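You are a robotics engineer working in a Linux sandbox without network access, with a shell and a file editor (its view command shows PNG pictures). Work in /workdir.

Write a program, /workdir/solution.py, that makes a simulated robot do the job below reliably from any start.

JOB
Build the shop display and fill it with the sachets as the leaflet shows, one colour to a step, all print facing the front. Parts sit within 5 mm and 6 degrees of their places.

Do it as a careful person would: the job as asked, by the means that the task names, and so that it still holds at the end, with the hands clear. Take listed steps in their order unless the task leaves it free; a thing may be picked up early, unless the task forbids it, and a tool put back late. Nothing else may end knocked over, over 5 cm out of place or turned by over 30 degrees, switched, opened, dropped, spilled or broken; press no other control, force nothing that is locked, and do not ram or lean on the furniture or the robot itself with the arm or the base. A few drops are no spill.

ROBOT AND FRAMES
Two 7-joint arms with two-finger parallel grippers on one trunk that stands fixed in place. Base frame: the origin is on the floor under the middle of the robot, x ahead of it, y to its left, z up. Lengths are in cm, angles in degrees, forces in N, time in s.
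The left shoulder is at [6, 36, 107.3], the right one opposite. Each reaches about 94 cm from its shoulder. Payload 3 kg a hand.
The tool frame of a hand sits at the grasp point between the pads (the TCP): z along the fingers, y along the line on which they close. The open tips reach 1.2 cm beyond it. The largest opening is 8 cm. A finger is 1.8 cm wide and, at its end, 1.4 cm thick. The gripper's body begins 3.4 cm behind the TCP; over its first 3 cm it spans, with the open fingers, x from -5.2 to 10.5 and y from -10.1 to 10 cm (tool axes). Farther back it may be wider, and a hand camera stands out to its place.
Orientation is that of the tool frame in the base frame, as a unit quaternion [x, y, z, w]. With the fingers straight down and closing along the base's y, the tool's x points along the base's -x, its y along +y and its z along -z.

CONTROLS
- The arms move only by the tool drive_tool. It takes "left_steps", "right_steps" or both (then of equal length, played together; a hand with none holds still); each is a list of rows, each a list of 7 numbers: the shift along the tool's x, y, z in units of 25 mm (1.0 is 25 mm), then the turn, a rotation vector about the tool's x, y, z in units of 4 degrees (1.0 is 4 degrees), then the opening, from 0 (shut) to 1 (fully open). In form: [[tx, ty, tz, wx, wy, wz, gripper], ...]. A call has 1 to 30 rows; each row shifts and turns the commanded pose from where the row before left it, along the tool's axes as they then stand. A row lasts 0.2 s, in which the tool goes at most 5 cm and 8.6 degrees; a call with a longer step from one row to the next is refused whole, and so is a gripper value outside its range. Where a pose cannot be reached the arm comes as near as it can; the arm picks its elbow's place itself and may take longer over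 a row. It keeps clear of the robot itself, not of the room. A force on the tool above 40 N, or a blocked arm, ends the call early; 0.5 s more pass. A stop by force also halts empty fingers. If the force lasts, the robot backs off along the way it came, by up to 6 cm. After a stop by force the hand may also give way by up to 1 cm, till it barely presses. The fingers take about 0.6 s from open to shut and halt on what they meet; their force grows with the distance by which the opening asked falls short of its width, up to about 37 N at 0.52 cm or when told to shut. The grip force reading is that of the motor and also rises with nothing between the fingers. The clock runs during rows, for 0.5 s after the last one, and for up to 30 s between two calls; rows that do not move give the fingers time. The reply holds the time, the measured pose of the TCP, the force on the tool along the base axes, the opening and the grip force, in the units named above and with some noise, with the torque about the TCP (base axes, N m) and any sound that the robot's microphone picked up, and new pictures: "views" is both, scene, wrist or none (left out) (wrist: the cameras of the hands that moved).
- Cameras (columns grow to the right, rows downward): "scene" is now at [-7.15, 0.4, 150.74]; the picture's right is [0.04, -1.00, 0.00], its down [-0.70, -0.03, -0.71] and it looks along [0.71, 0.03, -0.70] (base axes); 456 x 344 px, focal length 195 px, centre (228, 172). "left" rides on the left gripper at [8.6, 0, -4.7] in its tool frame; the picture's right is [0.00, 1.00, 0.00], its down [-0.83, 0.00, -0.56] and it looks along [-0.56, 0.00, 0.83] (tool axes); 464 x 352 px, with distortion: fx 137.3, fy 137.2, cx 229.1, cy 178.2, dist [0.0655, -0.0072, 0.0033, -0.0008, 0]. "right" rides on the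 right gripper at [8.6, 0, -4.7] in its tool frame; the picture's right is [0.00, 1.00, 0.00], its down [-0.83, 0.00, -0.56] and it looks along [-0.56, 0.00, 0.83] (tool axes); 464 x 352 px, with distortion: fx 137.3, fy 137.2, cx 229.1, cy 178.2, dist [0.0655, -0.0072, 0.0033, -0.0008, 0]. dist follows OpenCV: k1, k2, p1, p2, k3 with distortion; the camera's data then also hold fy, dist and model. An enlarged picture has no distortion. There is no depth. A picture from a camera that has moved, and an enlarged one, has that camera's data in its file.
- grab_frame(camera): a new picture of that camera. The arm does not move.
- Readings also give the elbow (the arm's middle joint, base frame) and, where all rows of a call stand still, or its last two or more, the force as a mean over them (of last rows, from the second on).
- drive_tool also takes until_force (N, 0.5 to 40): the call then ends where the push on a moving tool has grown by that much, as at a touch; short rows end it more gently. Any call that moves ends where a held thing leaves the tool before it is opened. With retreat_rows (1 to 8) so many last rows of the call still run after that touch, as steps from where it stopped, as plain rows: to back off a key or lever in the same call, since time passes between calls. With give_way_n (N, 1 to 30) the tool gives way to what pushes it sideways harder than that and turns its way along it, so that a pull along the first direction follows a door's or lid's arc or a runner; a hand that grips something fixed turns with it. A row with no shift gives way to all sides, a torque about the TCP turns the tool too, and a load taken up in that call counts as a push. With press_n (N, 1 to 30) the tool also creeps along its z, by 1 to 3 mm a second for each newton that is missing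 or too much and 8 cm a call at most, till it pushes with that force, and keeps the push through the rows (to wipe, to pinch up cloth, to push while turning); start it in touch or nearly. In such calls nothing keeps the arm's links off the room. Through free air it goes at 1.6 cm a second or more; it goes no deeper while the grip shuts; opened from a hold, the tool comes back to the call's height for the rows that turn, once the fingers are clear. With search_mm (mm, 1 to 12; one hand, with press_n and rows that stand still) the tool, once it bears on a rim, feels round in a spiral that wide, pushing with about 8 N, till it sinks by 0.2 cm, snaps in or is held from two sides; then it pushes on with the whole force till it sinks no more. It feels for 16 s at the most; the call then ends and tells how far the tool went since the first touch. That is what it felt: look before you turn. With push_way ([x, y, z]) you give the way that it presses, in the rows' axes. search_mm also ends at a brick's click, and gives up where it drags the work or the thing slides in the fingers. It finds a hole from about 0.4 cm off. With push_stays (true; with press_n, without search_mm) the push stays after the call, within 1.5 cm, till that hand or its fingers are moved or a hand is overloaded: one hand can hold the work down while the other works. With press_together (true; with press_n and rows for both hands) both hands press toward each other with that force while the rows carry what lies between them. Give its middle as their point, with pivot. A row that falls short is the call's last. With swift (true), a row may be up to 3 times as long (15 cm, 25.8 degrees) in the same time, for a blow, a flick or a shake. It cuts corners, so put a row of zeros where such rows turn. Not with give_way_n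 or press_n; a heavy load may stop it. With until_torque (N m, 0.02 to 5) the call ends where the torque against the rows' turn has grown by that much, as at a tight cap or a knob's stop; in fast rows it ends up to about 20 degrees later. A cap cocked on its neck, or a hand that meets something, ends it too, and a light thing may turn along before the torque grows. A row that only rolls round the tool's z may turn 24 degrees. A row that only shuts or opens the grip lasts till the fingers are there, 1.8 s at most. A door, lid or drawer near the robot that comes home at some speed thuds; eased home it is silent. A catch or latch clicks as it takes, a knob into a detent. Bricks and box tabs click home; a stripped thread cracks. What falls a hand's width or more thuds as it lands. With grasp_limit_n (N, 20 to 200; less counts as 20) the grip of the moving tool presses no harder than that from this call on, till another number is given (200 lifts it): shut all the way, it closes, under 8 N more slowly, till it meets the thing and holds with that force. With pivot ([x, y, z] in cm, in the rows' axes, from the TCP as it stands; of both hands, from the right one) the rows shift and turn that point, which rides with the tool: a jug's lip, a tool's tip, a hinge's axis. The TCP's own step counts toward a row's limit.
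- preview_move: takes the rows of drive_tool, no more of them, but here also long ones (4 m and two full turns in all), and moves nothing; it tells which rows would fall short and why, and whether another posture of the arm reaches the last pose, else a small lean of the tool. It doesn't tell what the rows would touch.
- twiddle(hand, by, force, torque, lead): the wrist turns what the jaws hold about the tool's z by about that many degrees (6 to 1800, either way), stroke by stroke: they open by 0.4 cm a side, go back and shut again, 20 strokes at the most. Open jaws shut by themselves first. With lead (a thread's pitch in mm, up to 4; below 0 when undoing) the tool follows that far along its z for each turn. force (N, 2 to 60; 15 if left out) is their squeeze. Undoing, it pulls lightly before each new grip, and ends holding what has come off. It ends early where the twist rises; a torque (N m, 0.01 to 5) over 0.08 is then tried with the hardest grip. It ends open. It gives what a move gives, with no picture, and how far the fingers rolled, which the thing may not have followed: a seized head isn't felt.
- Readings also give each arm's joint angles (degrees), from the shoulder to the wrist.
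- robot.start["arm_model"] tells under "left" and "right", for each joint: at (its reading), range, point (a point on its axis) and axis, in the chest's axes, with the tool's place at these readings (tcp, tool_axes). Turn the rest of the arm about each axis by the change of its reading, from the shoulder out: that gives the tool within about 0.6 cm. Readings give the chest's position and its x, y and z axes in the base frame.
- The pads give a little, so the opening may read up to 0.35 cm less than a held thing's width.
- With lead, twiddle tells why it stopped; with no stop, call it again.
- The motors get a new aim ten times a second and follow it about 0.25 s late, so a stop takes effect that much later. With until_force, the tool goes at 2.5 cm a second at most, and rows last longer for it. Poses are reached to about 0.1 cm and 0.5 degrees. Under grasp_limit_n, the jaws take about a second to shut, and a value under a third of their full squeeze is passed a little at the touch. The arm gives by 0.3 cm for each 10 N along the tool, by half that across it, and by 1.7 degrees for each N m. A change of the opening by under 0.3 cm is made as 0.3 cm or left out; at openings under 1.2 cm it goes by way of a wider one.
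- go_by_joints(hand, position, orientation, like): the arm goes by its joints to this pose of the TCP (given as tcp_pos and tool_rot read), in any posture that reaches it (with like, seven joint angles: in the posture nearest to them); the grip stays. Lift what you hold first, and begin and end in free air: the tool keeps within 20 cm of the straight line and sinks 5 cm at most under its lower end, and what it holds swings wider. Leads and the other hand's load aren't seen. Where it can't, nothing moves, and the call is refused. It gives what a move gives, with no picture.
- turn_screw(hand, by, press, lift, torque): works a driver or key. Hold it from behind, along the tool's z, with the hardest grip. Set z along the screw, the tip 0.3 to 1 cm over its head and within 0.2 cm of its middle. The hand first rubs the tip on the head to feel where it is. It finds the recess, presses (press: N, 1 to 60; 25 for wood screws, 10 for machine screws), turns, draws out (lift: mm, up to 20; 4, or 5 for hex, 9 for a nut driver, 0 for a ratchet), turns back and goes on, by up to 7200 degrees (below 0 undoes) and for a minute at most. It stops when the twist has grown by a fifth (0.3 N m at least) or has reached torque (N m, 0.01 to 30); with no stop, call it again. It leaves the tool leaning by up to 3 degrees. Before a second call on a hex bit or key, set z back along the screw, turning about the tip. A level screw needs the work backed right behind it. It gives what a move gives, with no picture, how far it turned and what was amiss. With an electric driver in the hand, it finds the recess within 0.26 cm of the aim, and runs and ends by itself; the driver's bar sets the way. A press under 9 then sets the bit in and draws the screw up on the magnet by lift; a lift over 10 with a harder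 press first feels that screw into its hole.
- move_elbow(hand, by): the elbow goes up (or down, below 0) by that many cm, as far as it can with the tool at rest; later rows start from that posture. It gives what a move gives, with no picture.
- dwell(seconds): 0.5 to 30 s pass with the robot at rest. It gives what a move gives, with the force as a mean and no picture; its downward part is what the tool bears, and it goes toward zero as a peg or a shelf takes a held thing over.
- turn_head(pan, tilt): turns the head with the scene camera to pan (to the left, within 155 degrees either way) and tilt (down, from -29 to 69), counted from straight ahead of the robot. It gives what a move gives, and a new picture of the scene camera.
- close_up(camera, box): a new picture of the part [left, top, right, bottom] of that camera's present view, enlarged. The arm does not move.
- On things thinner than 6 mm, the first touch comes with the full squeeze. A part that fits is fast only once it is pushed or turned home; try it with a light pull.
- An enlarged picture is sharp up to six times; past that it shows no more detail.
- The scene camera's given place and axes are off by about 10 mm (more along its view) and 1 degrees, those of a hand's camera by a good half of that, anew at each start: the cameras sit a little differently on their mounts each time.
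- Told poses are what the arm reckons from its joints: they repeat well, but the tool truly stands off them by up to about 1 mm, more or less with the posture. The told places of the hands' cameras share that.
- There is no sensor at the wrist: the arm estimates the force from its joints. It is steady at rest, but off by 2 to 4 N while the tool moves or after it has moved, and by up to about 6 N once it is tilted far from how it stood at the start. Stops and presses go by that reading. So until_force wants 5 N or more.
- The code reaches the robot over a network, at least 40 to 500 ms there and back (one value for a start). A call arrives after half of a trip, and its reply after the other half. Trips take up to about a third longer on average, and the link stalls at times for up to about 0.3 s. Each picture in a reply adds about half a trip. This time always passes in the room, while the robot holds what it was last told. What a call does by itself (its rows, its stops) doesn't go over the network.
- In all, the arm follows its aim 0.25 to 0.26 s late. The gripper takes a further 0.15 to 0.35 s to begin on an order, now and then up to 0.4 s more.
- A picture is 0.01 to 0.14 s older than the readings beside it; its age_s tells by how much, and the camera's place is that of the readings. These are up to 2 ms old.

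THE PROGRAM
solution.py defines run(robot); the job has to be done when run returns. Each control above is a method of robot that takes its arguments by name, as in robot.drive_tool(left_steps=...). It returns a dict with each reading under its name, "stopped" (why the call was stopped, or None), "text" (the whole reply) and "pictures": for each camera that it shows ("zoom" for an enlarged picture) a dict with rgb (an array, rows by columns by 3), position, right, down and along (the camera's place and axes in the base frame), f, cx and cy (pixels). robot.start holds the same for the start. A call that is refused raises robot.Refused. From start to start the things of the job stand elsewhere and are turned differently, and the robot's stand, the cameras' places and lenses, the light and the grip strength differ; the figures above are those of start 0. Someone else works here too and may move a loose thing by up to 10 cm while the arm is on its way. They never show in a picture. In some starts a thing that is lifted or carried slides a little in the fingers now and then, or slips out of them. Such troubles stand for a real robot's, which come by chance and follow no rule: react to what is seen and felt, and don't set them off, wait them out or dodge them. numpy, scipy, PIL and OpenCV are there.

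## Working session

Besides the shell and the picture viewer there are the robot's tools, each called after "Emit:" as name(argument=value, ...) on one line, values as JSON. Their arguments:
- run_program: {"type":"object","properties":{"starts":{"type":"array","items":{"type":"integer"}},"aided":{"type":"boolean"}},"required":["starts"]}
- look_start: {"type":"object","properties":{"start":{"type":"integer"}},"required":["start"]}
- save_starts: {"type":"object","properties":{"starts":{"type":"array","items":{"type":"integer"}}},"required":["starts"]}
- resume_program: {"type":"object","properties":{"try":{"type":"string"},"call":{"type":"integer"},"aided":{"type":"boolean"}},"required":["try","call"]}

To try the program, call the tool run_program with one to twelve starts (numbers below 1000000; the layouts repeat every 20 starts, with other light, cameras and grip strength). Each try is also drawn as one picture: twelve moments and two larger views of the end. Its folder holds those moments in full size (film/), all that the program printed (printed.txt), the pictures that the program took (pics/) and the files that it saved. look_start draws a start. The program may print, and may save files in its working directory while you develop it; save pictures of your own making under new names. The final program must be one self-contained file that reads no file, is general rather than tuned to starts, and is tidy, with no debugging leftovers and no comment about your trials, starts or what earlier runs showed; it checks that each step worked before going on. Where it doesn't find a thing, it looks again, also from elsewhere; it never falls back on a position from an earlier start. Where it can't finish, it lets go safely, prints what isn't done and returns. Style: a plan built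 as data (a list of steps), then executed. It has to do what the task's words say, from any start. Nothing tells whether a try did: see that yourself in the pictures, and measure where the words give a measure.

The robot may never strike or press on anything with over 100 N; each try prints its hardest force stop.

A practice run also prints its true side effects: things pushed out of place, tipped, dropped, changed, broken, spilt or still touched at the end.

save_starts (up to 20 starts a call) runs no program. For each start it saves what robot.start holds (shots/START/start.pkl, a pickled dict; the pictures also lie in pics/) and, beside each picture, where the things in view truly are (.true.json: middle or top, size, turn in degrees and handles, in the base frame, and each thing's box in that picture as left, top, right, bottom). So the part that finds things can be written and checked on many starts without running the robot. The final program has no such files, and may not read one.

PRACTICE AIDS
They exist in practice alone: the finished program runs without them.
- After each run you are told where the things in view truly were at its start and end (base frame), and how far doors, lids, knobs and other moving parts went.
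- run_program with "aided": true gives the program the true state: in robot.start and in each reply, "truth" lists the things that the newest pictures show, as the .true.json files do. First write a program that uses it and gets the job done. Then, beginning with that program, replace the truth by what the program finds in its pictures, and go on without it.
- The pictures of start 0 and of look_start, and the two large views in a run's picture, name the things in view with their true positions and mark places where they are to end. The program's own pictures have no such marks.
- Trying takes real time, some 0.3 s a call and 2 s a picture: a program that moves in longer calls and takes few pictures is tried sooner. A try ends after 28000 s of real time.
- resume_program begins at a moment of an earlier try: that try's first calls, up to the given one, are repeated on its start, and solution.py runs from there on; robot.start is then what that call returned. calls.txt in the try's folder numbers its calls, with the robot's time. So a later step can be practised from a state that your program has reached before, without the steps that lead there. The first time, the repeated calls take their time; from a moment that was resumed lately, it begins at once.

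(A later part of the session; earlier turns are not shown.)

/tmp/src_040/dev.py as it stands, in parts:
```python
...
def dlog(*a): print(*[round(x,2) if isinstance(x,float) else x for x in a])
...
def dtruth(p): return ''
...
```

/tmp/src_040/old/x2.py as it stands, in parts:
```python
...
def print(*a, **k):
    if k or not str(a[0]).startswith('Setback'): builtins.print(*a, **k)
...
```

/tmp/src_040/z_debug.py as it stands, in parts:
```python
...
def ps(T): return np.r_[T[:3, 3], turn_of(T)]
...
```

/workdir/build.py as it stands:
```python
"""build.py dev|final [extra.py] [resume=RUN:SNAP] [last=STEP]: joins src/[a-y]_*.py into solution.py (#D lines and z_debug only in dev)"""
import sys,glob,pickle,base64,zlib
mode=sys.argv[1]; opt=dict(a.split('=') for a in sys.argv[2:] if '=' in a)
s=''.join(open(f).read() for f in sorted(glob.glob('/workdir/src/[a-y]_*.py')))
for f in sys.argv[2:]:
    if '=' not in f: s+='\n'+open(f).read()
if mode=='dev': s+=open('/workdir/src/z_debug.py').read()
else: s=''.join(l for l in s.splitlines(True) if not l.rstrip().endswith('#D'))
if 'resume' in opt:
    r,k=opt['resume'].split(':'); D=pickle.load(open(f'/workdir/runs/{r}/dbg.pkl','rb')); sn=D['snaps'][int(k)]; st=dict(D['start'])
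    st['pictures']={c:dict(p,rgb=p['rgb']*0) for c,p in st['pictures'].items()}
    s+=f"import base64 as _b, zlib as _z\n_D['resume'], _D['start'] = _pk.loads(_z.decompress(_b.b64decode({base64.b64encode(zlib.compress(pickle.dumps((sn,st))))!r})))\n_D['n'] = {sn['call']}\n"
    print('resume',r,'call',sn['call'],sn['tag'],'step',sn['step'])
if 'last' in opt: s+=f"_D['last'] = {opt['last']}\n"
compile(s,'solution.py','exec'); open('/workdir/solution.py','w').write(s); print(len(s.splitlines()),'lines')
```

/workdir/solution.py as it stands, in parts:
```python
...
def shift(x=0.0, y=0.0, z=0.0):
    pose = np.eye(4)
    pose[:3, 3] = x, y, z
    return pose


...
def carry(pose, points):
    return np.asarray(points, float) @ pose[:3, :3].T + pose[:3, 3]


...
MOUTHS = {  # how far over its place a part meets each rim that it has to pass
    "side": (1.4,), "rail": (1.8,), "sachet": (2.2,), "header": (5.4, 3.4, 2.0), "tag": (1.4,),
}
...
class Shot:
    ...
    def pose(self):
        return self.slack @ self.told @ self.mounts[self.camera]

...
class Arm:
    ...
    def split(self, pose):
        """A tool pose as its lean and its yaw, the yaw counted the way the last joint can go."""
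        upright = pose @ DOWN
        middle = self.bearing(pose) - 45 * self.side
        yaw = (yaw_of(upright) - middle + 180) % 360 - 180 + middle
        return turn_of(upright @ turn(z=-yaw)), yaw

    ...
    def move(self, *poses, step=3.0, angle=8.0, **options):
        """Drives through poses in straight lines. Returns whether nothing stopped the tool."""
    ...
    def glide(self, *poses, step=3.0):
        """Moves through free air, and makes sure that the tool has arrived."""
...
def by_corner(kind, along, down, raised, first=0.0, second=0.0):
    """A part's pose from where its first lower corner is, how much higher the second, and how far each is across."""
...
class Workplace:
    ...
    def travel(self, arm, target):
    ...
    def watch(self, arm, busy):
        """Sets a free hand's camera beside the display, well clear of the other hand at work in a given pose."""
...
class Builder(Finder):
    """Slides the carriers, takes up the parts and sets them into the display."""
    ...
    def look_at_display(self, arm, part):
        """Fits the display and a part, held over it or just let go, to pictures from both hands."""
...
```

View /workdir/pics/seq506.png

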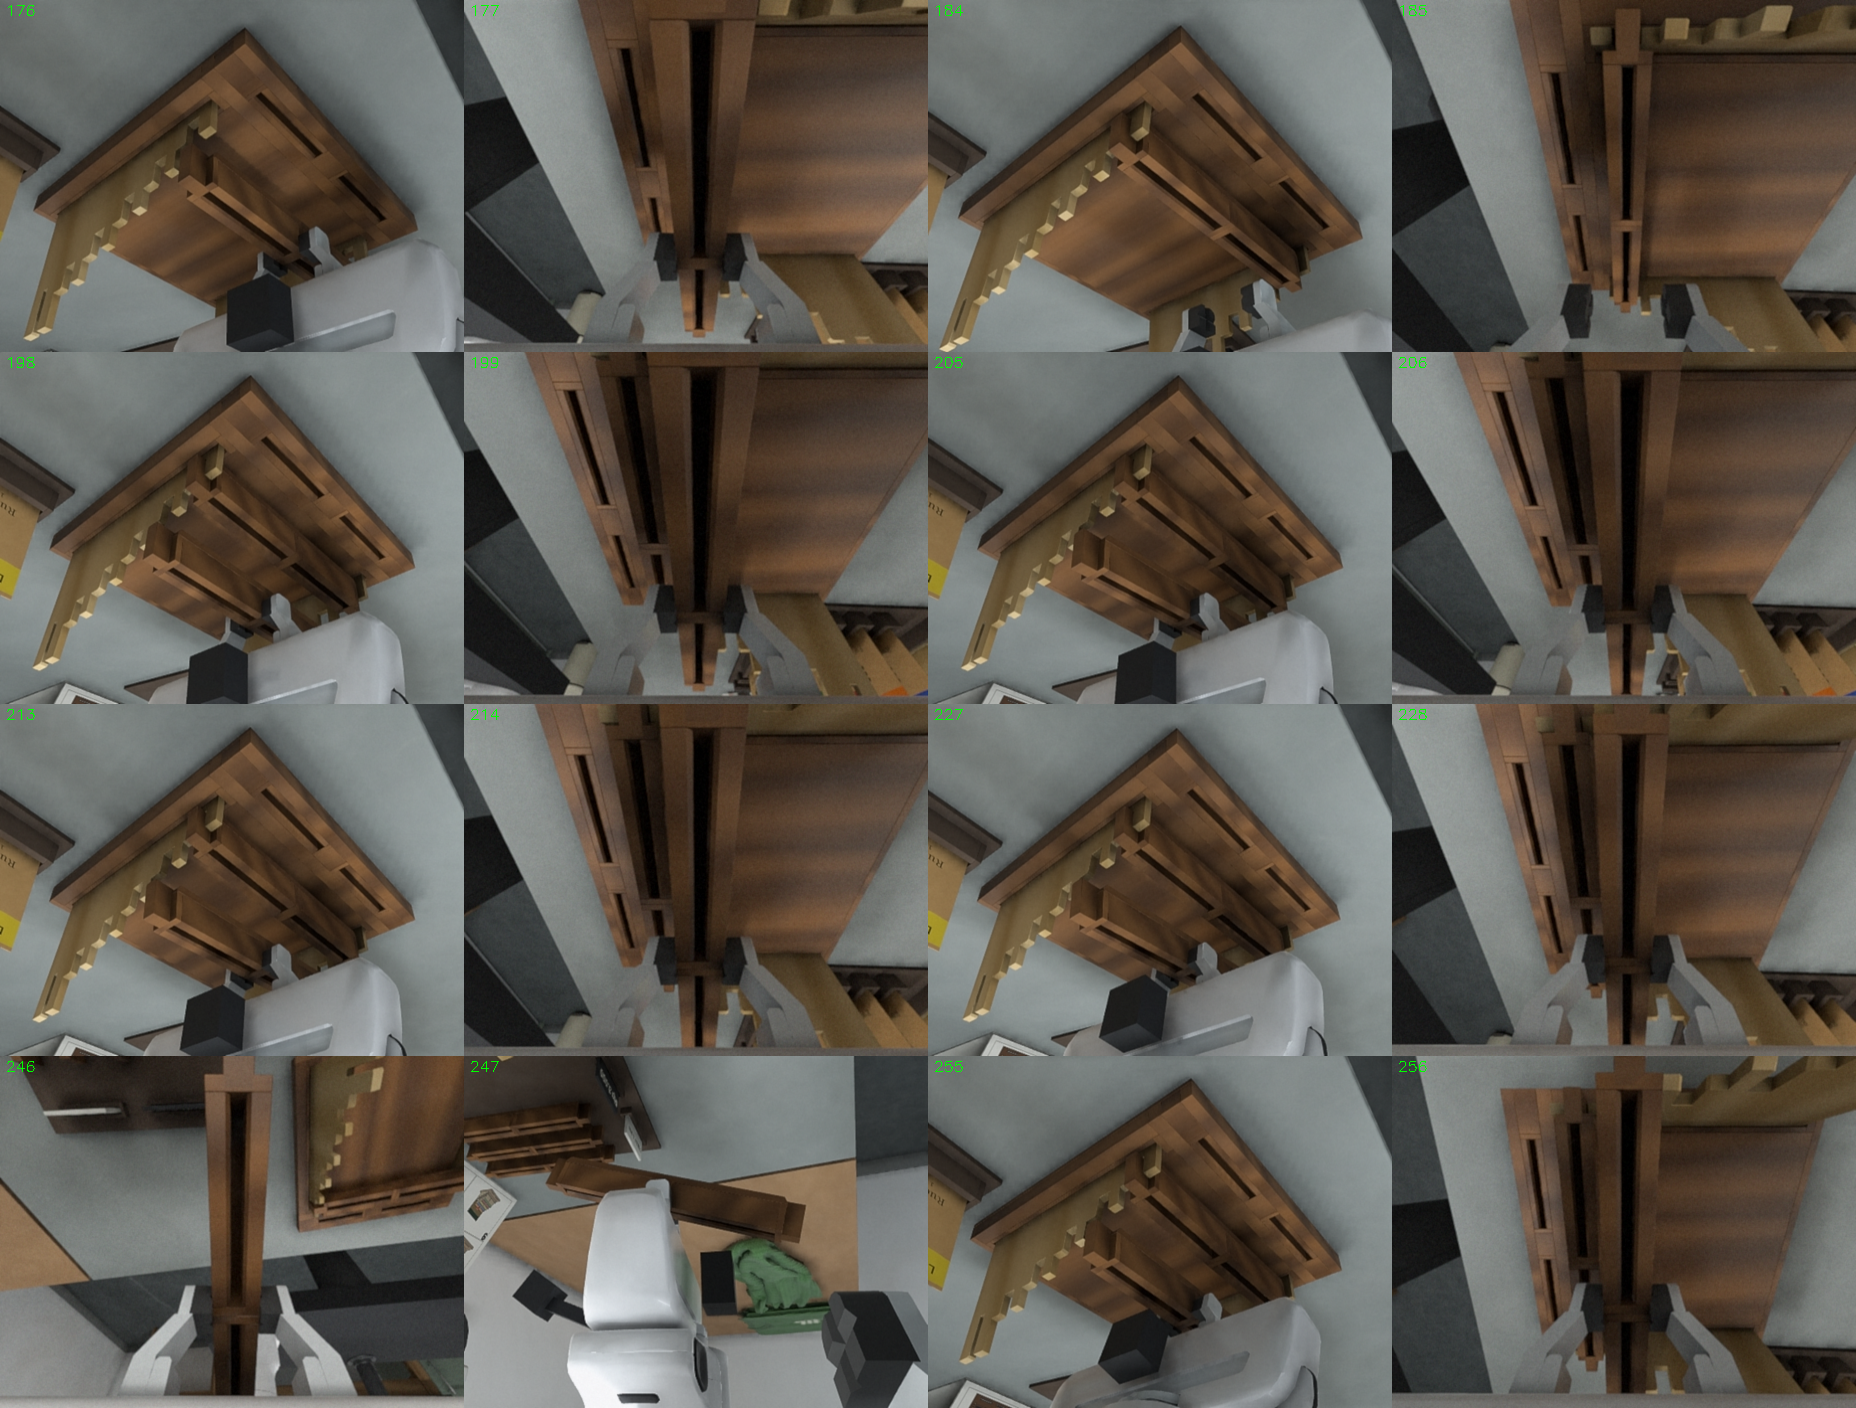

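```bash
cd /workdir && python3 build.py dev last=10 && cat >> solution.py <<'EOF'

_insert = Builder.insert
def _grid(self, arm, place, least):
    if place != ("rail", 1): return _insert(self, arm, place, least)
    part = arm.held
    for place in (("rail", 1), ("rail", 3)):
        above = shift(z=MOUTHS[part.kind][0] + 1.3)
        self.travel(arm, self.goal(place) @ above @ inverse(arm.in_hand))
        self.watch(arm.partner, self.goal(place) @ inverse(arm.in_hand))
        for back, across in ((-.1, 0), (-.1, -.15), (-.1, .15), (-.3, 0), (-.3, -.15), (-.3, .15)):
            self.look_at_display(arm, part)
            tr = [dtruth(p) for p in (part, self.built["side", 1], self.built["side", -1], self.base)]
            goal, to_tool = self.goal(place), inverse(arm.in_hand)
            way = [goal @ shift(z=1.8) @ by_corner("rail", *e) @ to_tool for e in [(0.25, -0.3, 0.9), (0.25, 0.45, 0.9), (back, 0.45, 0.9, 0, across), (back, 0.85, 0, 0, across), (0, 0.85, 0)]]
            arm.move(way[0], way[0], step=0.3, angle=2)
            foot = arm.in_hand[:3, 3]
            error = shift(*np.clip(carry(way[0], foot) - carry(arm.pose, foot), -0.2, 0.2) * 0.7)
            e0 = ps(inverse(way[0] @ arm.in_hand) @ part.pose)
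            free = arm.move(*(error @ pose for pose in way[1:-1]), step=0.15, angle=1.2, until_force=10)
            e1 = ps(inverse(goal) @ part.pose); f1 = arm.force
            if free: arm.move(error @ way[-1], error @ goal @ shift(z=-0.2) @ to_tool, step=0.25, until_force=12)
            dlog("GRID", place[1], back, across, free, 'e0', e0, 'e1', e1, 'F', f1, 'seat', ps(inverse(goal) @ part.pose), *tr)
            arm.move(shift(z=(goal @ above)[2, 3] - part.pose[2, 3]) @ arm.aim, step=0.5)
            arm.glide(goal @ above @ to_tool)
    raise SystemExit
Builder.insert = _grid
EOF
```

```text
2138 lines
```

Emit:
run_program(starts=[506,206,301,504,509], aided=true)

```text
start 506: the program ran to its end; ended at 380 s after 240 calls; force stops 0; side effects: display rail3 is still touched; picture: runs/044_start506/film.png
truly, at the start (base frame, cm): display base middle [75.5, 12.1, 73.0], turned -89.0 degrees; stepped side middle [70.3, -25.4, 79.0], turned -90.0 degrees; stepped side middle [70.3, -29.8, 79.0], turned -90.0 degrees; pocket rail middle [79.5, 51.1, 74.0], turned -7.0 degrees; pocket rail middle [78.9, 46.1, 74.0], turned -7.0 degrees; pocket rail middle [78.2, 41.2, 74.0], turned -7.0 degrees; pocket rail middle [77.6, 36.2, 74.0], turned -7.0 degrees; pocket rail middle [76.9, 31.2, 74.0], turned -7.0 degrees; moringa sachet middle [72.3, -16.5, 77.8], turned -90.0 degrees; moringa sachet middle [65.1, -7.1, 77.8], turned -90.0 degrees; roselle sachet middle [75.9, -16.5, 77.8], turned -90.0 degrees; roselle sachet middle [68.7, -7.1, 77.8], turned -90.0 degrees; lemongrass sachet middle [61.5, -7.1, 77.8], turned -90.0 degrees; lemongrass sachet middle [68.7, -16.5, 77.8], turned -90.0 degrees; blue pea sachet middle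 [65.1, -16.5, 77.8], turned -90.0 degrees; blue pea sachet middle [75.9, -7.1, 77.8], turned -90.0 degrees
truly, at the end (base frame, cm): display base middle [53.5, 11.2, 73.0], turned -90.0 degrees; stepped side middle [55.0, 21.3, 79.1], turned -90.0 degrees; stepped side middle [55.1, 1.3, 79.1], turned -90.0 degrees; pocket rail middle [79.5, 51.1, 74.0], turned -7.0 degrees; pocket rail middle [78.9, 46.1, 74.0], turned -7.0 degrees; pocket rail middle [78.2, 41.2, 74.0], turned -7.0 degrees; pocket rail middle [56.8, 11.2, 83.9], turned -90.0 degrees; pocket rail middle [47.7, 11.1, 76.0], turned -90.0 degrees; moringa sachet middle [72.3, -16.5, 77.8], turned -90.0 degrees; moringa sachet middle [65.1, -7.1, 77.8], turned -90.0 degrees; roselle sachet middle [75.9, -16.5, 77.8], turned -90.0 degrees; roselle sachet middle [68.7, -7.1, 77.8], turned -90.0 degrees; lemongrass sachet middle [61.5, -7.1, 77.8], turned -90.0 degrees; lemongrass sachet middle [68.7, -16.5, 77.8], turned -90.0 degrees; blue pea sachet middle [65.1, -16.5, 77.8], turned -90.0 degrees; blue pea sachet middle [75.9, -7.1, 77.8], turned -90.0 degrees
^^^^^^^^^^^^^^^
  File "solution.py", line 2163, in _grid
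    raise SystemExit
SystemExit

start 206: the program ran to its end; ended at 375 s after 244 calls; force stops 0; side effects: display rail3 is still touched; picture: runs/044_start206/film.png
truly, at the start (base frame, cm): display base middle [75.5, 12.1, 73.0], turned -89.0 degrees; stepped side middle [70.3, -25.4, 79.0], turned -90.0 degrees; stepped side middle [70.3, -29.8, 79.0], turned -90.0 degrees; pocket rail middle [79.5, 51.1, 74.0], turned -7.0 degrees; pocket rail middle [78.9, 46.1, 74.0], turned -7.0 degrees; pocket rail middle [78.2, 41.2, 74.0], turned -7.0 degrees; pocket rail middle [77.6, 36.2, 74.0], turned -7.0 degrees; pocket rail middle [76.9, 31.2, 74.0], turned -7.0 degrees; moringa sachet middle [72.3, -16.5, 77.8], turned -90.0 degrees; moringa sachet middle [65.1, -7.1, 77.8], turned -90.0 degrees; roselle sachet middle [75.9, -16.5, 77.8], turned -90.0 degrees; roselle sachet middle [68.7, -7.1, 77.8], turned -90.0 degrees; lemongrass sachet middle [61.5, -7.1, 77.8], turned -90.0 degrees; lemongrass sachet middle [68.7, -16.5, 77.8], turned -90.0 degrees; blue pea sachet middle [65.1, -16.5, 77.8], turned -90.0 degrees; blue pea sachet middle [75.9, -7.1, 77.8], turned -90.0 degrees
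truly, at the end (base frame, cm): display base middle [54.1, 10.6, 73.0], turned -89.0 degrees; stepped side middle [55.5, 20.7, 79.1], turned -89.0 degrees; stepped side middle [55.9, 0.8, 79.0], turned -89.0 degrees; pocket rail middle [79.5, 51.1, 74.0], turned -7.0 degrees; pocket rail middle [78.9, 46.1, 74.0], turned -7.0 degrees; pocket rail middle [78.2, 41.2, 74.0], turned -7.0 degrees; pocket rail middle [57.5, 10.9, 83.9], turned -89.0 degrees; pocket rail middle [48.4, 10.5, 76.0], turned -89.0 degrees; moringa sachet middle [72.3, -16.5, 77.8], turned -90.0 degrees; moringa sachet middle [65.1, -7.1, 77.8], turned -90.0 degrees; roselle sachet middle [75.9, -16.5, 77.8], turned -90.0 degrees; roselle sachet middle [68.7, -7.1, 77.8], turned -90.0 degrees; lemongrass sachet middle [61.5, -7.1, 77.8], turned -90.0 degrees; lemongrass sachet middle [68.7, -16.5, 77.8], turned -90.0 degrees; blue pea sachet middle [65.1, -16.5, 77.8], turned -90.0 degrees; blue pea sachet middle [75.9, -7.1, 77.8], turned -90.0 degrees
^^^^^^^^^^^^^^^
  File "solution.py", line 2163, in _grid
    raise SystemExit
SystemExit

start 301: the program ran to its end; ended at 416 s after 238 calls; force stops 0; side effects: display rail3 is still touched; picture: runs/044_start301/film.png
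truly, at the start (base frame, cm): display base middle [70.9, 3.0, 73.0], turned -87.0 degrees; stepped side middle [66.3, -35.3, 79.0], turned -90.0 degrees; stepped side middle [66.3, -39.7, 79.0], turned -90.0 degrees; pocket rail middle [73.7, 41.2, 74.0], turned -2.0 degrees; pocket rail middle [73.5, 36.2, 74.0], turned -2.0 degrees; pocket rail middle [73.3, 31.2, 74.0], turned -2.0 degrees; pocket rail middle [73.2, 26.2, 74.0], turned -2.0 degrees; pocket rail middle [73.0, 21.2, 74.0], turned -2.0 degrees; moringa sachet middle [68.3, -26.4, 77.8], turned -90.0 degrees; moringa sachet middle [61.1, -17.0, 77.8], turned -90.0 degrees; roselle sachet middle [71.9, -26.4, 77.8], turned -90.0 degrees; roselle sachet middle [64.7, -17.0, 77.8], turned -90.0 degrees; lemongrass sachet middle [57.5, -17.0, 77.8], turned -90.0 degrees; lemongrass sachet middle [64.7, -26.4, 77.8], turned -90.0 degrees; blue pea sachet middle [61.1, -26.4, 77.8], turned -90.0 degrees; blue pea sachet middle [71.9, -17.0, 77.8], turned -90.0 degrees
truly, at the end (base frame, cm): display base middle [60.2, 2.4, 73.0], turned -88.0 degrees; stepped side middle [61.4, 12.3, 79.0], turned -88.0 degrees; stepped side middle [62.2, -7.4, 79.1], turned -88.0 degrees; pocket rail middle [73.7, 41.2, 74.0], turned -2.0 degrees; pocket rail middle [73.5, 36.2, 74.0], turned -2.0 degrees; pocket rail middle [73.3, 31.2, 74.0], turned -2.0 degrees; pocket rail middle [63.5, 2.6, 83.8], turned -88.0 degrees; pocket rail middle [54.5, 2.2, 76.0], turned -88.0 degrees; moringa sachet middle [68.3, -26.4, 77.8], turned -90.0 degrees; moringa sachet middle [61.1, -17.0, 77.8], turned -90.0 degrees; roselle sachet middle [71.9, -26.4, 77.8], turned -90.0 degrees; roselle sachet middle [64.7, -17.0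, 77.8], turned -90.0 degrees; lemongrass sachet middle [57.5, -17.0, 77.8], turned -90.0 degrees; lemongrass sachet middle [64.7, -26.4, 77.8], turned -90.0 degrees; blue pea sachet middle [61.1, -26.4, 77.8], turned -90.0 degrees; blue pea sachet middle [71.9, -17.0, 77.8], turned -90.0 degrees
^^^^^^^^^^^^^^^
  File "solution.py", line 2163, in _grid
    raise SystemExit
SystemExit

start 504: the program ran to its end; ended at 370 s after 238 calls; force stops 0; side effects: display rail3 is still touched; picture: runs/044_start504/film.png
truly, at the start (base frame, cm): display base middle [64.6, -2.2, 73.0], turned -85.0 degrees; stepped side middle [61.3, -40.3, 79.0], turned -90.0 degrees; stepped side middle [61.3, -44.7, 79.0], turned -90.0 degrees; pocket rail middle [68.4, 35.2, 74.0], turned -4.0 degrees; pocket rail middle [68.1, 30.3, 74.0], turned -4.0 degrees; pocket rail middle [67.8, 25.3, 74.0], turned -4.0 degrees; pocket rail middle [67.5, 20.3, 74.0], turned -4.0 degrees; pocket rail middle [67.2, 15.3, 74.0], turned -4.0 degrees; moringa sachet middle [63.3, -31.4, 77.8], turned -90.0 degrees; moringa sachet middle [56.1, -22.0, 77.8], turned -90.0 degrees; roselle sachet middle [66.9, -31.4, 77.8], turned -90.0 degrees; roselle sachet middle [59.7, -22.0, 77.8], turned -90.0 degrees; lemongrass sachet middle [52.5, -22.0, 77.8], turned -90.0 degrees; lemongrass sachet middle [59.7, -31.4, 77.8], turned -90.0 degrees; blue pea sachet middle [56.1, -31.4, 77.8], turned -90.0 degrees; blue pea sachet middle [66.9, -22.0, 77.8], turned -90.0 degrees
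truly, at the end (base frame, cm): display base middle [56.1, -2.8, 73.0], turned -85.0 degrees; stepped side middle [56.9, 7.1, 79.0], turned -85.0 degrees; stepped side middle [58.5, -12.5, 79.0], turned -85.0 degrees; pocket rail middle [68.4, 35.2, 74.0], turned -4.0 degrees; pocket rail middle [68.1, 30.3, 74.0], turned -4.0 degrees; pocket rail middle [67.8, 25.3, 74.0], turned -4.0 degrees; pocket rail middle [59.4, -2.4, 83.9], turned -86.0 degrees; pocket rail middle [50.4, -3.3, 76.0], turned -85.0 degrees; moringa sachet middle [63.3, -31.4, 77.8], turned -90.0 degrees; moringa sachet middle [56.1, -22.0, 77.8], turned -90.0 degrees; roselle sachet middle [66.9, -31.4, 77.8], turned -90.0 degrees; roselle sachet middle [59.7, -22.0, 77.8], turned -90.0 degrees; lemongrass sachet middle [52.5, -22.0, 77.8], turned -90.0 degrees; lemongrass sachet middle [59.7, -31.4, 77.8], turned -90.0 degrees; blue pea sachet middle [56.1, -31.4, 77.8], turned -90.0 degrees; blue pea sachet middle [66.9, -22.0, 77.8], turned -90.0 degrees
^^^^^^^^^^^^^^^
  File "solution.py", line 2163, in _grid
    raise SystemExit
SystemExit

start 509: the program ran to its end; ended at 377 s after 239 calls; force stops 0; side effects: display rail3 is still touched; picture: runs/044_start509/film.png
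truly, at the start (base frame, cm): display base middle [66.3, 3.7, 73.0], turned -87.0 degrees; stepped side middle [61.6, -35.9, 79.0], turned -86.0 degrees; stepped side middle [62.0, -40.3, 79.0], turned -86.0 degrees; pocket rail middle [68.8, 40.3, 74.0], turned 0.0 degrees; pocket rail middle [68.8, 35.3, 74.0], turned 0.0 degrees; pocket rail middle [68.8, 30.3, 74.0], turned 0.0 degrees; pocket rail middle [68.8, 25.3, 74.0], turned 0.0 degrees; pocket rail middle [68.8, 20.3, 74.0], turned 0.0 degrees; moringa sachet middle [63.0, -26.9, 77.8], turned -86.0 degrees; moringa sachet middle [55.2, -18.1, 77.8], turned -86.0 degrees; roselle sachet middle [66.6, -26.7, 77.8], turned -86.0 degrees; roselle sachet middle [58.8, -17.8, 77.8], turned -86.0 degrees; lemongrass sachet middle [51.6, -18.3, 77.8], turned -86.0 degrees; lemongrass sachet middle [59.4, -27.2, 77.8], turned -86.0 degrees; blue pea sachet middle [55.9, -27.4, 77.8], turned -86.0 degrees; blue pea sachet middle [66.0, -17.3, 77.8], turned -86.0 degrees
truly, at the end (base frame, cm): display base middle [57.4, 3.0, 73.0], turned -87.0 degrees; stepped side middle [58.4, 12.9, 79.0], turned -87.0 degrees; stepped side middle [59.6, -7.0, 79.1], turned -87.0 degrees; pocket rail middle [68.8, 40.3, 74.0], turned 0.0 degrees; pocket rail middle [68.8, 35.3, 74.0], turned 0.0 degrees; pocket rail middle [68.8, 30.3, 74.0], turned 0.0 degrees; pocket rail middle [60.6, 3.0, 84.0], turned -87.0 degrees; pocket rail middle [51.6, 2.7, 76.0], turned -86.0 degrees; moringa sachet middle [63.0, -26.9, 77.8], turned -86.0 degrees; moringa sachet middle [55.2, -18.1, 77.8], turned -86.0 degrees; roselle sachet middle [66.6, -26.7, 77.8], turned -86.0 degrees; roselle sachet middle [58.8, -17.8, 77.8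], turned -86.0 degrees; lemongrass sachet middle [51.6, -18.3, 77.8], turned -86.0 degrees; lemongrass sachet middle [59.4, -27.2, 77.8], turned -86.0 degrees; blue pea sachet middle [55.9, -27.4, 77.8], turned -86.0 degrees; blue pea sachet middle [66.0, -17.3, 77.8], turned -86.0 degrees
^^^^^^^^^^^^^^^
  File "solution.py", line 2163, in _grid
    raise SystemExit
SystemExit
```

```bash
cd /workdir && cp /tmp/solution_040.py solution.py; cat > /tmp/g.py <<'EOF'
import re,glob,sys,numpy as np
for f in sorted(glob.glob(f'/workdir/runs/{sys.argv[1]}*/log.txt')):
    print(f[14:-8])
    for l in open(f):
        if 'GRID' in l:
            h=l.split('GRID')[1].split('e0')[0]; V=[np.array(v.split(),float) for v in re.findall(r'\[([-\d. e]+)\]',l)]
            s=lambda v:' '.join('%5.2f'%x for x in v).replace('0.','.')
            print('%-22s'%h,'OK ' if V[3][2]<.45 else 'NO ','yaw0 %.1f'%V[0][5],'|e1',s(V[1][[0,1,5]]),'|F',V[2].round(),'|seat',s(V[3][[0,1,2,5]]),'|tr',' /'.join(s(v[:2]) for v in V[4:7]))
        if 'TROUBLE' in l: print(l.strip())
EOF
python3 /tmp/g.py 044
```

```text
044_start206
 1 -0.1 0 True         OK  yaw0 0.1 |e1 -.03 -.14  .12 |F [0. 0. 1.] |seat -.04  .00 -.06  .12 |tr  .07 -.03 / .10 -.02 / .10 -.00
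 1 -0.1 -0.15 True     OK  yaw0 -0.5 |e1 -.06 -.09  .28 |F [-2.  2.  0.] |seat -.02 -.01 -.06 -.04 |tr  .04 -.05 / .08 -.08 / .08  .01
 1 -0.1 0.15 True      NO  yaw0 -0.0 |e1  .10 -.11 -.68 |F [ 2. -0.  5.] |seat -.05 -.10  .73  .13 |tr  .05 -.02 / .10 -.06 / .10  .02
 1 -0.3 0 True         NO  yaw0 -0.1 |e1 -.02 -.26 -.12 |F [-2. -1.  4.] |seat -.04 -.03  .76 -.12 |tr  .08 -.01 / .12 -.13 / .11  .01
 1 -0.3 -0.15 True     OK  yaw0 -0.4 |e1 -.07 -.35  .30 |F [ 2. -0.  0.] |seat -.01 -.04 -.08 -.11 |tr  .03 -.04 / .09 -.05 / .09 -.02
 1 -0.3 0.15 True      OK  yaw0 0.0 |e1  .05 -.33 -.39 |F [2. 1. 2.] |seat -.05 -.06 -.02  .10 |tr  .04  .02 / .09  .02 / .09 -.05
 3 -0.1 0 True         NO  yaw0 -0.2 |e1 -.08 -.06  .05 |F [1. 0. 4.] |seat -.08 -.01  .87 -.11 |tr  .03 -.09 / .20 -.07 / .11 -.13
 3 -0.1 -0.15 True     OK  yaw0 -0.1 |e1 -.11 -.10  .34 |F [-1.  2.  1.] |seat -.09 -.04  .06  .08 |tr -.00 -.10 / .22 -.03 / .07 -.08
 3 -0.1 0.15 True      NO  yaw0 -0.1 |e1  .06 -.17 -.49 |F [-0.  1.  2.] |seat -.05 -.08  .86  .24 |tr  .00 -.09 / .22 -.06 / .06 -.01
 3 -0.3 0 True         NO  yaw0 -0.4 |e1  .00 -.29 -.27 |F [-1.  2.  2.] |seat -.03 -.05  .85 -.33 |tr  .03 -.05 / .25 -.01 / .10 -.06
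 3 -0.3 -0.15 True     OK  yaw0 0.1 |e1 -.08 -.25  .46 |F [-2. -0. -0.] |seat -.10 -.06 -.02  .01 |tr  .10 -.10 / .24 -.05 / .08 -.08
 3 -0.3 0.15 True      NO  yaw0 0.0 |e1 -.00 -.27 -.14 |F [-3.  0.  3.] |seat -.05  .03  .84  .06 |tr  .04 -.19 / .24 -.10 / .08 -.20
044_start301
 1 -0.1 0 True         NO  yaw0 0.0 |e1 -.08 -.12  .04 |F [-1.  1.  0.] |seat -.06 -.08  .73  .04 |tr  .00  .02 / .21 -.01 / .13 -.04
 1 -0.1 -0.15 True     OK  yaw0 0.0 |e1 -.12 -.10  .28 |F [-2.  0. -3.] |seat -.13 -.06 -.10  .27 |tr  .05  .07 / .26 -.05 / .15 -.00
 1 -0.1 0.15 False     NO  yaw0 -0.3 |e1  .06 -.19 -.74 |F [-1.  2. -2.] |seat  .06 -.19  1.62 -.74 |tr  .07  .01 / .28 -.04 / .07 -.03
 1 -0.3 0 False        NO  yaw0 0.2 |e1 -.08 -.36  .31 |F [ 0.  2. -2.] |seat -.08 -.36  1.62  .31 |tr  .09 -.00 / .30 -.04 / .10 -.06
 1 -0.3 -0.15 False    NO  yaw0 -0.1 |e1 -.11 -.33  .52 |F [-1.  2. -1.] |seat -.11 -.33  1.53  .52 |tr  .02  .02 / .27 -.07 / .07 -.04
 1 -0.3 0.15 False     NO  yaw0 -0.1 |e1  .10 -.31 -.89 |F [-1.  3. -0.] |seat  .10 -.31  1.71 -.89 |tr  .02  .00 / .30 -.03 / .10 -.03
 3 -0.1 0 True         OK  yaw0 0.1 |e1 -.05 -.10  .44 |F [-4.  1. -1.] |seat -.06 -.08  .10  .36 |tr  .03 -.01 / .22  .09 / .02 -.05
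 3 -0.1 -0.15 True     OK  yaw0 0.4 |e1 -.12 -.08  .74 |F [-0.  0. -2.] |seat -.04 -.08  .08  .34 |tr  .04  .00 / .18  .08 /-.01 -.01
 3 -0.1 0.15 True      OK  yaw0 0.4 |e1 -.02 -.19  .14 |F [-3.  1.  0.] |seat -.09 -.03  .06  .47 |tr  .06 -.03 / .19  .09 / .01 -.04
 3 -0.3 0 True         OK  yaw0 0.5 |e1 -.09 -.35  .12 |F [-0. -0. -2.] |seat -.09 -.07  .05  .29 |tr  .02 -.03 / .20  .12 / .03 -.07
 3 -0.3 -0.15 True     OK  yaw0 0.3 |e1 -.17 -.27  .78 |F [ 0. -0. -2.] |seat -.10 -.00  .06  .46 |tr  .03 -.02 / .20  .11 / .04 -.03
 3 -0.3 0.15 True      OK  yaw0 0.5 |e1  .01 -.40  .03 |F [-2. -1.  1.] |seat -.04 -.13  .08  .27 |tr  .07 -.04 / .19  .11 / .02 -.04
044_start504
 1 -0.1 0 True         OK  yaw0 -0.1 |e1 -.02 -.11  .07 |F [-0. -0.  0.] |seat -.02 -.04 -.03 -.09 |tr  .06  .06 / .05 -.32 / .04 -.04
 1 -0.1 -0.15 True     OK  yaw0 0.1 |e1 -.06 -.08  .65 |F [-2.  2.  1.] |seat -.02 -.02 -.06  .24 |tr  .06  .02 / .08 -.34 / .07 -.10
 1 -0.1 0.15 True      OK  yaw0 0.2 |e1  .10 -.13 -.28 |F [-0. -0.  1.] |seat -.02 -.02 -.04  .21 |tr  .06  .10 / .08 -.37 / .09  .01
 1 -0.3 0 False        NO  yaw0 0.2 |e1  .02 -.19  .01 |F [-1.  4.  2.] |seat  .02 -.19  1.49  .01 |tr  .03  .00 / .08 -.37 / .09 -.06
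 1 -0.3 -0.15 True     OK  yaw0 0.0 |e1 -.07 -.23  .35 |F [-1.  4.  3.] |seat -.10 -.02 -.07 -.14 |tr  .01  .02 / .08 -.35 / .10  .00
 1 -0.3 0.15 False     NO  yaw0 0.1 |e1  .03 -.25 -.27 |F [-0.  3.  0.] |seat  .03 -.25  1.56 -.27 |tr  .04  .02 / .11 -.51 / .10 -.06
 3 -0.1 0 True         OK  yaw0 -0.2 |e1 -.02 -.16  .10 |F [-1. -1.  0.] |seat -.05 -.13  .05  .10 |tr  .03  .00 / .11  .04 / .10 -.02
 3 -0.1 -0.15 True     OK  yaw0 0.0 |e1 -.07 -.17  .35 |F [-1.  0.  0.] |seat -.02 -.10  .04  .03 |tr  .02 -.02 / .07  .08 / .04  .04
 3 -0.1 0.15 True      NO  yaw0 -0.1 |e1  .04 -.11 -.31 |F [-1. -1.  0.] |seat -.03 -.12  .77  .01 |tr  .04 -.04 / .09  .05 / .04  .03
 3 -0.3 0 True         OK  yaw0 -0.1 |e1 -.04 -.30  .00 |F [-0. -1.  1.] |seat -.01 -.05  .04  .00 |tr  .09 -.04 / .10  .13 / .06  .01
 3 -0.3 -0.15 True     OK  yaw0 -0.0 |e1 -.08 -.31  .23 |F [ 0. -0.  0.] |seat -.08 -.09  .01 -.02 |tr  .05 -.04 / .13  .04 / .08 -.01
 3 -0.3 0.15 True      OK  yaw0 -0.1 |e1  .10 -.23 -.59 |F [-1.  0.  2.] |seat -.04 -.07  .04  .06 |tr  .07 -.04 / .10  .12 / .06  .01
044_start506
 1 -0.1 0 True         OK  yaw0 -0.2 |e1 -.05 -.09 -.22 |F [-0. -1. -2.] |seat  .00  .02 -.04 -.22 |tr  .01 -.02 / .05 -.01 /-.03 -.08
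 1 -0.1 -0.15 True     OK  yaw0 -0.2 |e1 -.14 -.12  .11 |F [-0. -0.  0.] |seat -.03 -.06 -.09 -.38 |tr  .02 -.09 / .08 -.04 /-.01 -.15
 1 -0.1 0.15 True      OK  yaw0 -0.3 |e1 -.03 -.08 -.52 |F [-1. -1.  0.] |seat -.02 -.09 -.06 -.36 |tr  .01  .03 / .08 -.12 / .07 -.08
 1 -0.3 0 False        NO  yaw0 -0.5 |e1 -.00 -.28 -.45 |F [-1.  4.  2.] |seat -.00 -.28  1.50 -.45 |tr -.03 -.02 / .06 -.05 / .05 -.15
 1 -0.3 -0.15 True     OK  yaw0 -0.1 |e1 -.00 -.21  .58 |F [0. 5. 4.] |seat  .04 -.04 -.10  .34 |tr  .00  .04 / .05 -.11 / .06 -.07
 1 -0.3 0.15 False     NO  yaw0 0.2 |e1  .07 -.27 -.26 |F [-0.  2.  1.] |seat  .07 -.27  1.50 -.26 |tr  .02  .05 / .04 -.09 / .01 -.07
 3 -0.1 0 True         OK  yaw0 -0.2 |e1 -.02 -.15  .13 |F [-1. -2. -2.] |seat  .02 -.04  .01  .13 |tr  .02  .00 / .08  .01 / .01 -.03
 3 -0.1 -0.15 True     OK  yaw0 -0.3 |e1 -.04 -.14  .14 |F [-2. -2.  0.] |seat -.03 -.00 -.02  .14 |tr -.01 -.02 / .13 -.03 / .06 -.11
 3 -0.1 0.15 True      OK  yaw0 -0.3 |e1  .01 -.17 -.21 |F [-2. -0.  1.] |seat -.06 -.13  .02 -.04 |tr  .02 -.07 / .12  .00 / .07 -.02
 3 -0.3 0 True         OK  yaw0 -0.2 |e1 -.03 -.36 -.02 |F [ 0. -2.  2.] |seat -.01 -.08 -.03  .06 |tr  .05 -.04 / .14  .03 / .08 -.09
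 3 -0.3 -0.15 True     OK  yaw0 -0.0 |e1 -.05 -.36  .20 |F [-0. -1. -1.] |seat -.01  .02  .01  .04 |tr -.01 -.05 / .14  .06 / .08 -.12
 3 -0.3 0.15 True      OK  yaw0 -0.2 |e1  .00 -.40 -.30 |F [-3. -1.  2.] |seat -.05 -.11  .01  .11 |tr  .03 -.05 / .16 -.01 / .11 -.02
044_start509
 1 -0.1 0 True         OK  yaw0 -0.0 |e1 -.00 -.12 -.00 |F [0. 0. 2.] |seat -.02 -.00 -.08 -.08 |tr  .03  .05 / .04  .01 / .08 -.08
 1 -0.1 -0.15 True     OK  yaw0 0.0 |e1 -.04 -.12  .26 |F [-1. -1.  1.] |seat -.05 -.01 -.09 -.23 |tr  .06  .05 / .05  .04 / .10 -.02
 1 -0.1 0.15 True      OK  yaw0 -0.2 |e1  .10 -.06 -.63 |F [-1. -0.  2.] |seat  .04  .01 -.07 -.15 |tr  .02  .05 / .03  .02 / .04 -.01
 1 -0.3 0 True         OK  yaw0 -0.0 |e1  .00 -.26  .04 |F [-1. -0.  2.] |seat  .03 -.00 -.09  .04 |tr  .02  .02 / .06  .01 / .02 -.01
 1 -0.3 -0.15 True     OK  yaw0 0.0 |e1 -.06 -.29  .32 |F [1. 3. 4.] |seat -.02 -.03 -.01 -.33 |tr  .10  .06 / .08  .04 / .07 -.05
 1 -0.3 0.15 True      OK  yaw0 -0.2 |e1  .06 -.28 -.45 |F [-1. -1.  1.] |seat  .04 -.00 -.05 -.13 |tr  .03  .06 / .00  .03 / .05 -.05
 3 -0.1 0 True         OK  yaw0 -0.2 |e1 -.08 -.15 -.34 |F [-0. -0.  1.] |seat -.04 -.09 -.04 -.18 |tr  .02  .04 / .03  .13 / .04 -.03
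 3 -0.1 -0.15 True     OK  yaw0 -0.3 |e1 -.09 -.10  .13 |F [ 0. -1.  1.] |seat  .05 -.01  .02 -.27 |tr  .06  .06 / .05  .08 / .01 -.06
 3 -0.1 0.15 True      OK  yaw0 -0.4 |e1  .04 -.12 -.47 |F [-0. -1.  2.] |seat  .05 -.05 -.02  .01 |tr  .02  .02 / .06  .02 / .02 -.06
 3 -0.3 0 True         OK  yaw0 -0.1 |e1  .00 -.28 -.14 |F [-1. -2.  2.] |seat  .04 -.05 -.00 -.14 |tr  .04  .05 / .06  .05 /-.07 -.06
 3 -0.3 -0.15 True     OK  yaw0 -0.2 |e1 -.09 -.30  .09 |F [ 1. -0.  1.] |seat  .08 -.01 -.02 -.07 |tr  .04  .07 / .04  .03 /-.06 -.01
 3 -0.3 0.15 True      OK  yaw0 -0.3 |e1 -.00 -.32 -.65 |F [ 0. -1.  2.] |seat  .03 -.09 -.03 -.08 |tr -.00 -.01 / .06  .03 /-.06 -.05
```

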